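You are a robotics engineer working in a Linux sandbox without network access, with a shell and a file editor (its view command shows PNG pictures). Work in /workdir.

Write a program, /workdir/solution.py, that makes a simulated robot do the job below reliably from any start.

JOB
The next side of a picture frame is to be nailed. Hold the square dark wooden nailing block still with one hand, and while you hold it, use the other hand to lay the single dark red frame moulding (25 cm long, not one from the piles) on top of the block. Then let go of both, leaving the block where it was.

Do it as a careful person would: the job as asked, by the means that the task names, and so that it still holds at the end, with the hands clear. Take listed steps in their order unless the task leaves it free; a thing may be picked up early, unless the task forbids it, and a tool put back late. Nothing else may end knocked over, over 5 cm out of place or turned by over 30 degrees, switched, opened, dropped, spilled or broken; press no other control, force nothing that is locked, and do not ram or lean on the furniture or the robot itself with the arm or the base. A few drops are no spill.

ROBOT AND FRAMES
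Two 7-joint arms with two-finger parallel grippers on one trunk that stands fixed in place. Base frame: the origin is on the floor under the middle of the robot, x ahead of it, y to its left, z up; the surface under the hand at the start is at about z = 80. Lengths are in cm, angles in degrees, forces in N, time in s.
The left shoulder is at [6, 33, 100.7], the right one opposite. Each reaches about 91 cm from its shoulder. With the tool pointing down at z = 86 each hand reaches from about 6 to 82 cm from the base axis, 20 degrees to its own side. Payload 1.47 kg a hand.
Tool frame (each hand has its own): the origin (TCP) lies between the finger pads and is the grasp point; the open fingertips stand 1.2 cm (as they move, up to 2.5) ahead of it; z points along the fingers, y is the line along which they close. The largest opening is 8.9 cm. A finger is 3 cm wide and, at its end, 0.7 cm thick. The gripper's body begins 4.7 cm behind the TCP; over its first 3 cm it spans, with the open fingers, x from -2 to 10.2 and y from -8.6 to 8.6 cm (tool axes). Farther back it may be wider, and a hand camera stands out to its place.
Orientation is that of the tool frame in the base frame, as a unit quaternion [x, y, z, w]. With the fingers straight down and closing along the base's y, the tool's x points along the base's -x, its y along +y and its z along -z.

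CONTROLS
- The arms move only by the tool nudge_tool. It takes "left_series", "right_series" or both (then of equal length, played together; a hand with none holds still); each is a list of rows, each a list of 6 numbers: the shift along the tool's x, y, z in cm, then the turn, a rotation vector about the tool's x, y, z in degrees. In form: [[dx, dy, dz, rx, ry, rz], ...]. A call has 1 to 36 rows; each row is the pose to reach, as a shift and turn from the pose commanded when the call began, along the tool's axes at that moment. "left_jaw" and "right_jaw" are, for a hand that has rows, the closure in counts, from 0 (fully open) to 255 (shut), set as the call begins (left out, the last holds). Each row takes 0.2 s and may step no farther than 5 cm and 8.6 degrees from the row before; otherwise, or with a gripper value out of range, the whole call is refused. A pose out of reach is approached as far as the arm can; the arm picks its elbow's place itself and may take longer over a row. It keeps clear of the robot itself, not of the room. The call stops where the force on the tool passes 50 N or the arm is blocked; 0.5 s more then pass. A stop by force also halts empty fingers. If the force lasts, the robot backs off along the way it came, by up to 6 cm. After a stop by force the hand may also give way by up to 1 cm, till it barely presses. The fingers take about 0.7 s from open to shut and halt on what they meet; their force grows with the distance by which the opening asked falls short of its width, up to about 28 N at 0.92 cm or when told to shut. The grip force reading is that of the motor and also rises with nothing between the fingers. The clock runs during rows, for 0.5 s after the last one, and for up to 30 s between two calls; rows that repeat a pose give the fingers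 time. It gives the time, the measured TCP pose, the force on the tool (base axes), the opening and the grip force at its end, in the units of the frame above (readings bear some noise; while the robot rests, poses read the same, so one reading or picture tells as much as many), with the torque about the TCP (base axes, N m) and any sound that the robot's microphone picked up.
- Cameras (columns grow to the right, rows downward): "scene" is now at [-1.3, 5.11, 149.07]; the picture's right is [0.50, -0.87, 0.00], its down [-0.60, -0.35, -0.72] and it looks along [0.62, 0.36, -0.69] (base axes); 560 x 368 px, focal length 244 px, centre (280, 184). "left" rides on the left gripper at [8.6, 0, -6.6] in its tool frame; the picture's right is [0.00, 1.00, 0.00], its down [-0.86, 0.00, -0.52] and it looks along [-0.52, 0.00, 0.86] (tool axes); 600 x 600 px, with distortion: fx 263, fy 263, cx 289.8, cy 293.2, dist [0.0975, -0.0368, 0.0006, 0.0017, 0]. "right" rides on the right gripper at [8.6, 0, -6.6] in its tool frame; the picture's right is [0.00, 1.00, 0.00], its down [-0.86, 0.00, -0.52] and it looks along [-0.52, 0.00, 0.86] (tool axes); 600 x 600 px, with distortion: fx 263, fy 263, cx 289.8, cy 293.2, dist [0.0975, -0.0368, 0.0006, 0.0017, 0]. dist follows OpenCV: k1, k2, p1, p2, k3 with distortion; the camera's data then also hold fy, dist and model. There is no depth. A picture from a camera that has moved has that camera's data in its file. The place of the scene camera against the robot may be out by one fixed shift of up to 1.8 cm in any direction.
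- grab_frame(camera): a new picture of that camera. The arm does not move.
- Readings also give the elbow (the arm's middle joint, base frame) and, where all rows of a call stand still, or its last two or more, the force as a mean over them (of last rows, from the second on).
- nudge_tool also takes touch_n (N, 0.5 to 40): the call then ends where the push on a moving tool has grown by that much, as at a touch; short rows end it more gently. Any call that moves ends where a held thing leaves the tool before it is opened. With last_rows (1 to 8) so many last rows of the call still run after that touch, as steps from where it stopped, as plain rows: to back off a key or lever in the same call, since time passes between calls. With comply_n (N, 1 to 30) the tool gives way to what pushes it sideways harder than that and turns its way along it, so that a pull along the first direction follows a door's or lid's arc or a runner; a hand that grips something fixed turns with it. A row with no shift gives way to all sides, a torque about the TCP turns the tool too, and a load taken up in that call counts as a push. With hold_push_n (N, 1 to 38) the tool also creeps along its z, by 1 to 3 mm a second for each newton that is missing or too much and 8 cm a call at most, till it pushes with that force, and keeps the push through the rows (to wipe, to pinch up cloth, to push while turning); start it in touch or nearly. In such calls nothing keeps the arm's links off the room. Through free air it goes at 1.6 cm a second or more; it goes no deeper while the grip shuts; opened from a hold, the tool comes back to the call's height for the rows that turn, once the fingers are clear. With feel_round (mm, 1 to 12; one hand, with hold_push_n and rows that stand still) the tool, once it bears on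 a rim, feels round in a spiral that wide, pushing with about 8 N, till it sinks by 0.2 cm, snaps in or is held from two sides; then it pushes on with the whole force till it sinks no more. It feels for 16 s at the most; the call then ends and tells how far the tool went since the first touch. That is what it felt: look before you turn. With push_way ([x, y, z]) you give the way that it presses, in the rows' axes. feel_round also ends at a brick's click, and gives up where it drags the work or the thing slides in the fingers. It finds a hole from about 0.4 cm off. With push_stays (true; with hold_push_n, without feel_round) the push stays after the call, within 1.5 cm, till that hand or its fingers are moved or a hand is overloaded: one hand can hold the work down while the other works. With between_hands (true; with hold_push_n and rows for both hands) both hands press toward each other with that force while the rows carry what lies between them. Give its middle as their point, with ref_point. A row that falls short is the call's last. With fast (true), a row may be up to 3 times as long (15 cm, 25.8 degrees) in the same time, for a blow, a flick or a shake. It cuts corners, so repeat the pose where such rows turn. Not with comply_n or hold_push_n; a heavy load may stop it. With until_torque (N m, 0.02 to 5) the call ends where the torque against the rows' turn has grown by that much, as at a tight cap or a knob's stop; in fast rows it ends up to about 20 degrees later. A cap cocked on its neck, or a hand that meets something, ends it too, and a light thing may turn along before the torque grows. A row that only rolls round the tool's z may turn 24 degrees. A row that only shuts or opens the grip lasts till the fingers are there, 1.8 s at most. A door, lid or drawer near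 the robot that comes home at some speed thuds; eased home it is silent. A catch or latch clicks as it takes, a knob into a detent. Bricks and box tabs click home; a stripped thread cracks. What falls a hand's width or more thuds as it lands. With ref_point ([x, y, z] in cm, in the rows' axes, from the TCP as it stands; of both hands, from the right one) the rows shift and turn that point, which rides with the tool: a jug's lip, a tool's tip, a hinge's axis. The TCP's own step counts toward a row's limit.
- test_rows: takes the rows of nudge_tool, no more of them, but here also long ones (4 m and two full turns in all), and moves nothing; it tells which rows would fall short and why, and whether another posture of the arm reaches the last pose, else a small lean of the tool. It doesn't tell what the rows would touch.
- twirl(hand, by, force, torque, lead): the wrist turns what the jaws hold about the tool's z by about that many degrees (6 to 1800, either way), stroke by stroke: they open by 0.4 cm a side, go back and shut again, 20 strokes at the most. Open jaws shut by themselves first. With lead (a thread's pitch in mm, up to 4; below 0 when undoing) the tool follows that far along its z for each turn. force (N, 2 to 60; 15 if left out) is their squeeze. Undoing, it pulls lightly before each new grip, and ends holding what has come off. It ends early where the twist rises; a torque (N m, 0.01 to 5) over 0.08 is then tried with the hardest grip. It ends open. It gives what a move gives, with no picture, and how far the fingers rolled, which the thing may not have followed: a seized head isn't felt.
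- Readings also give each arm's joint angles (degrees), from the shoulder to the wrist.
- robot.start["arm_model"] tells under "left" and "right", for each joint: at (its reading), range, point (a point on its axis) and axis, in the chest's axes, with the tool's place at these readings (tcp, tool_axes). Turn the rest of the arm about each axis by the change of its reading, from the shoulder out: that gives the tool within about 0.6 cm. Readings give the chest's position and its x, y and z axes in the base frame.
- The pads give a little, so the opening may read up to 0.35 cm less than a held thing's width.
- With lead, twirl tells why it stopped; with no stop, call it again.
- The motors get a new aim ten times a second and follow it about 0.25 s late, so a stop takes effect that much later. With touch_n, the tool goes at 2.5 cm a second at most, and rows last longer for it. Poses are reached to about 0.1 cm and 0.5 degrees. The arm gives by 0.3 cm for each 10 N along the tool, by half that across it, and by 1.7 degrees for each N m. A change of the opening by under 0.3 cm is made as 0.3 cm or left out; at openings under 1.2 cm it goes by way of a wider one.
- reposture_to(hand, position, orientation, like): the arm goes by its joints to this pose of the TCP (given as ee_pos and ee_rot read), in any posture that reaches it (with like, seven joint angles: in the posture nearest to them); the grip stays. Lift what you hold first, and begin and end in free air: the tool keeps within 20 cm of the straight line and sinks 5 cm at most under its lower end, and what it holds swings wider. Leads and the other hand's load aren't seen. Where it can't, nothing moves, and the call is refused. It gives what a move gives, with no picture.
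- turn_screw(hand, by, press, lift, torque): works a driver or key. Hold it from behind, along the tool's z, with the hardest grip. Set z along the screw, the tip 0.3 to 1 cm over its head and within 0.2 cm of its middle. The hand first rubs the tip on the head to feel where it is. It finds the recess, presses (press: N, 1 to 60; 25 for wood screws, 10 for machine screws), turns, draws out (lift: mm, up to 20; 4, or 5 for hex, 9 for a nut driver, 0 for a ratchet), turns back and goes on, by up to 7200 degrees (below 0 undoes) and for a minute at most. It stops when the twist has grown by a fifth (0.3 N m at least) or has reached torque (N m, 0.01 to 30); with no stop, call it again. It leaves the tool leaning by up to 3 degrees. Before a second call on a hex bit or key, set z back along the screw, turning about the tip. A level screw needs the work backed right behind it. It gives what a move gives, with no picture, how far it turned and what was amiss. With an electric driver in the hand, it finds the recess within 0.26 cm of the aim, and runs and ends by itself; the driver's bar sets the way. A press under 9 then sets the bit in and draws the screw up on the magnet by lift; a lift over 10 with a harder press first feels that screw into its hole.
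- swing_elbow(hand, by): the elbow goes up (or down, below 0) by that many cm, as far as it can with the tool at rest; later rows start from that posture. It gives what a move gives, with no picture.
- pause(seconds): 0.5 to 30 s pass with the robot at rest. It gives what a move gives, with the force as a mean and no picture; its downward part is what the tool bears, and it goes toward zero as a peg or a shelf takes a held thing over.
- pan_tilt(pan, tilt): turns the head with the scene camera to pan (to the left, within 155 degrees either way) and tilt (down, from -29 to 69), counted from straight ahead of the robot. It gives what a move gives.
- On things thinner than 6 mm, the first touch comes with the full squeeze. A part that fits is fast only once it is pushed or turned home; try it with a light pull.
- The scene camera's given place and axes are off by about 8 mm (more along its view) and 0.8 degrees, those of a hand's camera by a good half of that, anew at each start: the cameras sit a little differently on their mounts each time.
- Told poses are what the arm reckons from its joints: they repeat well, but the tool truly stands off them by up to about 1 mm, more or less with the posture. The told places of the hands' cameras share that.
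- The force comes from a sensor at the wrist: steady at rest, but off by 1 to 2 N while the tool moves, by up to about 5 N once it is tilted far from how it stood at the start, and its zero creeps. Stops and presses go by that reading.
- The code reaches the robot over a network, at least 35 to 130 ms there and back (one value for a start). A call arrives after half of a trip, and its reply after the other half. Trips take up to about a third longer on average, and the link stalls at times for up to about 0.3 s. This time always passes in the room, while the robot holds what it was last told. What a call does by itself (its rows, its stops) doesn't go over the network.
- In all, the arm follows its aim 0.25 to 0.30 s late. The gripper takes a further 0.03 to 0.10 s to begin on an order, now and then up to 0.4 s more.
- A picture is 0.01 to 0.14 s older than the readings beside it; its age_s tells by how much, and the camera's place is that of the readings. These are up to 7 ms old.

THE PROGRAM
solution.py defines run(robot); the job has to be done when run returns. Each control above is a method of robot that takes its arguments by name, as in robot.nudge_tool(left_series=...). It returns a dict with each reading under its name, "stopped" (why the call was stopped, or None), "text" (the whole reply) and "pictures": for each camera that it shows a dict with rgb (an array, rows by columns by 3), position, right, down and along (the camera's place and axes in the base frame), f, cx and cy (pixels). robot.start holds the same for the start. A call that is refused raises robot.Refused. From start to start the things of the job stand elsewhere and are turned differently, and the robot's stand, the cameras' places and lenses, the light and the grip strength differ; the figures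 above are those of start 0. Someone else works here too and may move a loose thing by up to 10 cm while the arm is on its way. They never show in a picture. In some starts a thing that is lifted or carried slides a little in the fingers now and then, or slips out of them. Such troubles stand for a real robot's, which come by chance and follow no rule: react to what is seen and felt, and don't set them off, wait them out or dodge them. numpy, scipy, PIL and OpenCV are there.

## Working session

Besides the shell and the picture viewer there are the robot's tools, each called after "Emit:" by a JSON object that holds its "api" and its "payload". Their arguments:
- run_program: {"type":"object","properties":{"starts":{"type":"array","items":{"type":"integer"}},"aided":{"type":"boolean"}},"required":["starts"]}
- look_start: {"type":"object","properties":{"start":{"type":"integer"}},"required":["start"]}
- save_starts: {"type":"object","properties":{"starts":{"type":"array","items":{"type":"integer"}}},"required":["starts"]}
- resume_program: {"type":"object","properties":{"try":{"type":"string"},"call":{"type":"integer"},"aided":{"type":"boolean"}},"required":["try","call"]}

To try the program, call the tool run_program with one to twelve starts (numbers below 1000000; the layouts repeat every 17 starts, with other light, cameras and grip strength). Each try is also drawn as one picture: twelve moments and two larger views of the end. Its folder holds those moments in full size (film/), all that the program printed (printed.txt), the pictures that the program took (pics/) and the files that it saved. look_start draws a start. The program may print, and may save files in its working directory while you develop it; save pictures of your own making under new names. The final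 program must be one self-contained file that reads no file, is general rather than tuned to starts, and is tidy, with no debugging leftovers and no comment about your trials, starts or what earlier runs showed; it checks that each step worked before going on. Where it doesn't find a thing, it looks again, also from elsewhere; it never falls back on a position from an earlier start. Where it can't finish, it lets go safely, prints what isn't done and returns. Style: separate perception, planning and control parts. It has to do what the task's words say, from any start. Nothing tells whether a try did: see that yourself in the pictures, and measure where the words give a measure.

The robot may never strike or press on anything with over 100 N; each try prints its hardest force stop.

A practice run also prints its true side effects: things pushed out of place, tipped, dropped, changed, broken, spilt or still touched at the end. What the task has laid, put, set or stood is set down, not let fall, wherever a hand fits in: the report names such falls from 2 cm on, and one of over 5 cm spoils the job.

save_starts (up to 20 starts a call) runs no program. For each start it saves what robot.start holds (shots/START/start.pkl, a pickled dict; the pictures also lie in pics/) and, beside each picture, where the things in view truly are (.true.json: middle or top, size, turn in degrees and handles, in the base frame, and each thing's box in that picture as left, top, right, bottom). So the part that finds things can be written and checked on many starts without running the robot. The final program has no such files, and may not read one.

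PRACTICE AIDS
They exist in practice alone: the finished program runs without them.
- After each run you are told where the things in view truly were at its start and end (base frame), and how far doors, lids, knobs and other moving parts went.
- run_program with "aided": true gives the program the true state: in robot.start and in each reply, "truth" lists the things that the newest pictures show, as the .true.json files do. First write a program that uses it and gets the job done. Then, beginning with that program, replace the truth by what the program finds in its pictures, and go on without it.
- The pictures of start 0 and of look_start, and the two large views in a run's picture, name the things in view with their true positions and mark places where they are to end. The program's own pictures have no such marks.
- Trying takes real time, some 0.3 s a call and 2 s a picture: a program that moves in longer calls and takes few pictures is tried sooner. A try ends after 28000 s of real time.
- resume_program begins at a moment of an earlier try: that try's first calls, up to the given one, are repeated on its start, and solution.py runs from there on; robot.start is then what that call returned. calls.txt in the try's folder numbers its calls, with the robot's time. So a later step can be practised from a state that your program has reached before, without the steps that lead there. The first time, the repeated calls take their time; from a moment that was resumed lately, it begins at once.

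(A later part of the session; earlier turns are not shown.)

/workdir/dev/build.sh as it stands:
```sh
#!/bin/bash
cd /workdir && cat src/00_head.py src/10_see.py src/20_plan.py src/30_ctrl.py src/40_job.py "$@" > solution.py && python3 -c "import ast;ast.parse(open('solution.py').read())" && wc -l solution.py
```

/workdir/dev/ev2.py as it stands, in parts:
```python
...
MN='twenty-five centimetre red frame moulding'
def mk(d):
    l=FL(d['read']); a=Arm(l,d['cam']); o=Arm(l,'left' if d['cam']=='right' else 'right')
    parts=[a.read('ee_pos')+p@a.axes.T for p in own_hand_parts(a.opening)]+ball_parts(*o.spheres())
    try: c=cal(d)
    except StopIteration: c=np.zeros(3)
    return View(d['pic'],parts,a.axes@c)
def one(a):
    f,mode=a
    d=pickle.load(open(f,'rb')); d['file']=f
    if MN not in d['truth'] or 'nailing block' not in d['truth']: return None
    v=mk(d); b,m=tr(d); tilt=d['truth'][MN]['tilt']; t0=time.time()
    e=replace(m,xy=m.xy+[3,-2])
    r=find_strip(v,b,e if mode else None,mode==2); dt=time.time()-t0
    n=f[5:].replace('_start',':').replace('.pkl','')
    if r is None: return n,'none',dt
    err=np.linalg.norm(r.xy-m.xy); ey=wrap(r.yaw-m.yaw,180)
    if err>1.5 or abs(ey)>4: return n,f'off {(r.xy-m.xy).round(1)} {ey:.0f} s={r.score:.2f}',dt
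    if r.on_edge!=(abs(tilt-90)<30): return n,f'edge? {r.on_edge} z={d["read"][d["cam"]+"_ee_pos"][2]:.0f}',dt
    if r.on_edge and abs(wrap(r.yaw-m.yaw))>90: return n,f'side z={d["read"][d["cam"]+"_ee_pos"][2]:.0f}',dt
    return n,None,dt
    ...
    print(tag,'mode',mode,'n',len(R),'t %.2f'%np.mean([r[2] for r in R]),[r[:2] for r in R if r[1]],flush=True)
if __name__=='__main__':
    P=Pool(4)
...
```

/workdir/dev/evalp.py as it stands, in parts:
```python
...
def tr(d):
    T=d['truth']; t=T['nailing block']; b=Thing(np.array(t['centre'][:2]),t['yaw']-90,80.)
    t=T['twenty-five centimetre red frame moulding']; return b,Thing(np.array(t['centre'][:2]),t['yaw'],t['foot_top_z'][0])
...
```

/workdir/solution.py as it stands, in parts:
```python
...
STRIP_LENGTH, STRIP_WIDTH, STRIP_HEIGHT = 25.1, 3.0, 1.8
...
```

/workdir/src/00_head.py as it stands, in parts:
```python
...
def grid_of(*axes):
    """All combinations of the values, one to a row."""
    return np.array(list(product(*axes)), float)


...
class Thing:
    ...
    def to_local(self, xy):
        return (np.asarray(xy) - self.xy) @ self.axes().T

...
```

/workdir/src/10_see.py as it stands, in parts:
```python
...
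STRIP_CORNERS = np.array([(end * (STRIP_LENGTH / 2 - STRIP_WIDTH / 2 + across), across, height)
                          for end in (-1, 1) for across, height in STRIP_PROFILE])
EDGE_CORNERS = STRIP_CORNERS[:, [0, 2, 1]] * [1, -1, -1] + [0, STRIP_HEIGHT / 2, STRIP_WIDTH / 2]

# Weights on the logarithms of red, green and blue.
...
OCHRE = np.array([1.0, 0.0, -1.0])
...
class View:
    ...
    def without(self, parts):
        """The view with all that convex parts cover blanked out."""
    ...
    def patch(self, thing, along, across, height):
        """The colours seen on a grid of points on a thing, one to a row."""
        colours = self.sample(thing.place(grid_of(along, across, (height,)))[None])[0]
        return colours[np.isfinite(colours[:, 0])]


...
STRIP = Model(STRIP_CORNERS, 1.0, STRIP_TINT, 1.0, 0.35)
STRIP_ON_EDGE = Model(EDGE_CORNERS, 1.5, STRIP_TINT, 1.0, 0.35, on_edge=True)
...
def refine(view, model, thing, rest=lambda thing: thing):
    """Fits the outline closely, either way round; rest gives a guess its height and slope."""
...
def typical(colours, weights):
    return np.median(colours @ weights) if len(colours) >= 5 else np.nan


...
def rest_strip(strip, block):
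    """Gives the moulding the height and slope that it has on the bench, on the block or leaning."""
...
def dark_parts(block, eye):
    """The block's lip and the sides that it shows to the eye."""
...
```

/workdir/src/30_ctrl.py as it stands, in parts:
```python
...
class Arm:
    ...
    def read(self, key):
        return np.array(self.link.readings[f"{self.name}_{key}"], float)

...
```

```bash
cd /workdir; python3 - <<'E'
p='src/10_see.py'; s=open(p).read()
s=s.replace("EDGE_CORNERS = STRIP_CORNERS[:, [0, 2, 1]] * [1, -1, -1] + [0, STRIP_HEIGHT / 2, STRIP_WIDTH / 2]\n",
"EDGE_CORNERS = grid_of((STRIP_WIDTH - STRIP_LENGTH / 2, STRIP_LENGTH / 2 - STRIP_WIDTH),\n                       (-STRIP_HEIGHT / 2, STRIP_HEIGHT / 2), (0, STRIP_WIDTH)) * [1.05, 1, 1]\n")
open(p,'w').write(s)
E
cat > dev/t3.py <<'E'
import sys; sys.path.insert(0,'dev')
from ev2 import *
def two(f):
    d=pickle.load(open(f,'rb')); d['file']=f
    if MN not in d['truth'] or 'nailing block' not in d['truth']: return None
    v=mk(d); b,m=tr(d); tilt=d['truth'][MN]['tilt']; v=v.without(dark_parts(b,v.eye)); o=[]
    for mod in (STRIP,STRIP_ON_EDGE):
        r=refine(v,mod,replace(m,on_edge=mod.on_edge,xy=m.xy+[.5,.3]),lambda s:rest_strip(s,b)); o+=[r.score,*m.to_local(r.xy)]
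    e=replace(m,on_edge=True); prof=[typical(v.patch(e,np.linspace(-8,8,33),(a,),2.7),OCHRE) for a in np.arange(-1,1.01,.2)]
    return f[5:],tilt,d['read'][d['cam']+'_ee_pos'][2],m.base,o,prof
if __name__=='__main__':
    fs=sorted(glob.glob('runs/008_*/v*.pkl')+glob.glob('runs/009_*/v*.pkl')+glob.glob('runs/010_*/v*.pkl')+[f for t in ('lookM','hoverM','laid','end') for f in glob.glob(f'runs/00[56]_*/v*_{t}.pkl')])
    R=[r for r in Pool(2).map(two,fs) if r]
    for edge in (0,1):
      for onb in (0,1):
        for lo,hi in ((80,86),(86,100),(100,120)):
            A=np.array([r[4] for r in R if (abs(r[1]-90)<30)==edge and lo<r[2]<=hi and (r[3]>82)==onb and r[1]<120])
            if len(A): print('edge',edge,'onblock',onb,lo,len(A),'flat',np.percentile(A[:,0],(0,50,100)).round(2),'narrow-flat',np.percentile(A[:,3]-A[:,0],(0,50,100)).round(2),'err',np.abs(A[:,[1,2,4,5]]).max(0).round(1))
    for r in R:
        if abs(r[1]-90)<30 and r[2]<86: print(r[0],np.round(r[5],1))
    print([(r[0],r[1],np.round(r[4],2)) for r in R if r[1]>120])
E
OMP_NUM_THREADS=1 python3 dev/t3.py
```

```text
edge 0 onblock 0 80 37 flat [0.8  0.87 0.9 ] narrow-flat [-0.09 -0.05 -0.02] err [0.5 0.6 1.3 0.9]
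edge 0 onblock 0 86 49 flat [0.86 0.91 0.94] narrow-flat [-0.09 -0.04  0.  ] err [0.6 0.7 1.6 0.9]
edge 0 onblock 0 100 21 flat [0.85 0.89 0.91] narrow-flat [-0.15 -0.11 -0.04] err [0.8 0.4 2.3 0.9]
edge 0 onblock 1 86 14 flat [0.67 0.76 0.86] narrow-flat [-0.2  -0.01  0.09] err [1.9 0.3 2.6 0.9]
edge 0 onblock 1 100 14 flat [0.65 0.77 0.84] narrow-flat [-0.15 -0.01  0.1 ] err [0.7 0.3 1.8 1.1]
edge 1 onblock 0 80 30 flat [0.51 0.63 0.73] narrow-flat [0.06 0.15 0.32] err [2.2 1.5 1.1 1.1]
edge 1 onblock 0 86 41 flat [0.49 0.6  0.75] narrow-flat [0.06 0.22 0.34] err [2.6 1.3 0.6 1.1]
edge 1 onblock 0 100 4 flat [0.59 0.62 0.62] narrow-flat [0.18 0.19 0.22] err [1.4 0.9 0.5 0.5]
008_start115/v05_x.pkl [0.5 0.5 0.9 0.9 0.8 0.8 0.7 0.2 0.2 0.2 0.4]
008_start115/v10_x.pkl [0.5 0.5 0.9 0.8 0.8 0.7 0.6 0.2 0.2 0.2 0.4]
008_start115/v15_x.pkl [0.5 0.5 0.9 0.9 0.8 0.7 0.5 0.2 0.2 0.2 0.4]
009_start0/v15_x.pkl [0.6 0.6 0.5 0.6 1.  0.9 0.9 0.9 0.6 0.3 0.3]
009_start0/v17_x.pkl [0.7 0.7 0.7 1.  1.  0.9 0.9 0.9 0.5 0.3 0.3]
009_start0/v19_x.pkl [0.7 0.6 0.5 0.7 1.  0.9 0.9 0.9 0.6 0.4 0.3]
009_start0/v21_x.pkl [0.7 0.7 0.7 1.  1.  0.9 0.9 0.9 0.4 0.3 0.3]
009_start0/v23_x.pkl [0.7 0.6 0.5 0.9 1.  0.9 0.9 0.9 0.4 0.4 0.3]
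009_start0/v25_x.pkl [0.6 0.6 0.5 0.6 1.  0.9 0.9 0.9 0.6 0.4 0.3]
009_start0/v27_x.pkl [0.6 0.6 0.5 0.6 1.  0.9 0.9 0.9 0.5 0.4 0.3]
009_start0/v29_x.pkl [0.7 0.7 0.7 0.7 1.  1.  0.9 0.9 0.6 0.3 0.3]
009_start118/v13_x.pkl [0.6 1.  0.8 0.8 0.7 0.4 0.2 0.2 0.3 0.5 0.5]
009_start118/v15_x.pkl [0.6 1.  0.8 0.8 0.7 0.4 0.2 0.2 0.3 0.5 0.5]
009_start118/v17_x.pkl [0.7 0.9 0.7 0.8 0.7 0.2 0.2 0.2 0.4 0.5 0.5]
009_start118/v19_x.pkl [0.6 1.  0.8 0.8 0.7 0.4 0.2 0.2 0.3 0.5 0.5]
009_start118/v21_x.pkl [0.9 0.9 0.7 0.8 0.6 0.2 0.2 0.2 0.5 0.5 0.5]
009_start118/v23_x.pkl [0.8 0.9 0.8 0.7 0.7 0.2 0.2 0.2 0.4 0.5 0.5]
009_start118/v25_x.pkl [0.8 0.9 0.8 0.8 0.6 0.2 0.2 0.2 0.4 0.5 0.5]
009_start118/v27_x.pkl [0.8 0.9 0.7 0.7 0.7 0.2 0.2 0.2 0.4 0.5 0.5]
009_start118/v29_x.pkl [0.7 0.9 0.7 0.7 0.7 0.2 0.2 0.2 0.4 0.5 0.5]
010_start0/v17_x.pkl [0.7 0.7 0.7 0.9 1.  0.9 0.9 0.9 0.5 0.4 0.3]
010_start0/v19_x.pkl [0.7 0.6 0.5 0.8 1.  0.9 0.9 0.9 0.4 0.4 0.3]
010_start118/v34_x.pkl [0.6 1.  0.9 0.8 0.7 0.4 0.2 0.2 0.3 0.5 0.5]
010_start118/v36_x.pkl [0.9 0.8 0.8 0.8 0.5 0.2 0.2 0.2 0.5 0.5 0.5]
010_start118/v38_x.pkl [0.6 0.9 0.7 0.8 0.7 0.3 0.2 0.2 0.4 0.5 0.5]
010_start118/v40_x.pkl [0.7 0.9 0.7 0.8 0.7 0.3 0.2 0.2 0.4 0.5 0.5]
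010_start118/v42_x.pkl [0.6 1.  0.8 0.8 0.7 0.4 0.2 0.2 0.3 0.5 0.5]
010_start118/v44_x.pkl [0.8 0.9 0.7 0.8 0.7 0.2 0.2 0.2 0.4 0.5 0.5]
010_start118/v46_x.pkl [0.6 1.  0.8 0.8 0.7 0.3 0.2 0.2 0.3 0.5 0.5]
010_start118/v48_x.pkl [0.6 1.  0.8 0.8 0.7 0.4 0.2 0.2 0.3 0.5 0.5]
[('010_start0/v20_x.pkl', 180, array([ 0.87,  0.36,  0.45,  0.45, -0.17,  0.14])), ('010_start0/v21_x.pkl', 180, array([ 0.83,  0.51,  0.36,  0.43, -0.74, -0.08])), ('010_start0/v22_x.pkl', 180, array([0.88, 0.05, 0.59, 0.48, 0.61, 1.18])), ('010_start0/v23_x.pkl', 180, array([ 0.82,  0.29,  0.56,  0.43, -1.16,  0.03])), ('010_start0/v24_x.pkl', 180, array([0.8 , 0.09, 0.68, 0.43, 0.99, 1.26])), ('010_start0/v25_x.pkl', 180, array([0.76, 0.26, 0.75, 0.44, 0.56, 1.15])), ('010_start0/v26_x.pkl', 180, array([0.88, 0.32, 0.56, 0.48, 1.03, 1.08])), ('010_start0/v27_x.pkl', 180, array([ 0.83,  0.44,  0.48,  0.44, -0.57, -0.15])), ('010_start0/v28_x.pkl', 180, array([ 0.8 ,  0.25,  0.76,  0.43, -0.18,  0.15])), ('010_start0/v29_x.pkl', 180, array([0.75, 0.36, 0.71, 0.42, 1.57, 1.16])), ('010_start0/v30_x.pkl', 180, array([0.82, 0.06, 0.67, 0.45, 1.47, 1.28])), ('010_start0/v31_x.pkl', 180, array([0.84, 0.18, 0.65, 0.46, 1.2 , 1.17])), ('010_start0/v32_x.pkl', 180, array([ 0.8 ,  0.1 ,  0.69,  0.43,  0.01, -0.04])), ('010_start0/v33_x.pkl', 180, array([0.76, 0.25, 0.75, 0.44, 1.2 , 1.17])), ('010_start0/v34_x.pkl', 180, array([0.88, 0.21, 0.41, 0.48, 1.15, 1.12])), ('010_start0/v35_x.pkl', 180, array([ 0.83,  0.18,  0.51,  0.43, -0.7 , -0.19])), ('010_start0/v36_x.pkl', 180, array([0.84, 0.14, 0.53, 0.54, 1.38, 0.11])), ('010_start0/v37_x.pkl', 180, array([0.84, 0.37, 0.52, 0.46, 1.27, 1.09])), ('010_start0/v38_x.pkl', 180, array([0.88, 0.33, 0.44, 0.47, 1.02, 1.08])), ('010_start0/v39_x.pkl', 180, array([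 0.83, -0.04,  0.42,  0.44, -0.85, -0.12])), ('010_start0/v40_x.pkl', 180, array([ 0.8 ,  0.2 ,  0.64,  0.43, -0.86, -0.25])), ('010_start0/v41_x.pkl', 180, array([0.75, 0.35, 0.7 , 0.44, 1.32, 1.13])), ('010_start0/v42_x.pkl', 180, array([ 0.78,  0.42,  0.57,  0.44, -0.39, -0.05])), ('010_start0/v43_x.pkl', 180, array([ 0.77, -0.21,  0.64,  0.44,  1.15,  1.21])), ('010_start0/v44_x.pkl', 180, array([ 0.8 ,  0.16,  0.65,  0.43,  0.73, -0.  ])), ('010_start0/v45_x.pkl', 180, array([0.79, 0.15, 0.65, 0.45, 1.3 , 1.09])), ('010_start0/v46_x.pkl', 180, array([ 0.88,  0.1 ,  0.48,  0.45, -1.23,  1.03])), ('010_start0/v47_x.pkl', 180, array([0.83, 0.06, 0.47, 0.43, 0.39, 1.09])), ('010_start0/v48_x.pkl', 180, array([0.8 , 0.49, 0.67, 0.42, 1.  , 1.25])), ('010_start0/v49_x.pkl', 180, array([0.74, 0.26, 0.75, 0.42, 1.57, 1.16])), ('010_start0/v50_x.pkl', 180, array([0.88, 0.05, 0.59, 0.47, 0.51, 1.14]))]
```

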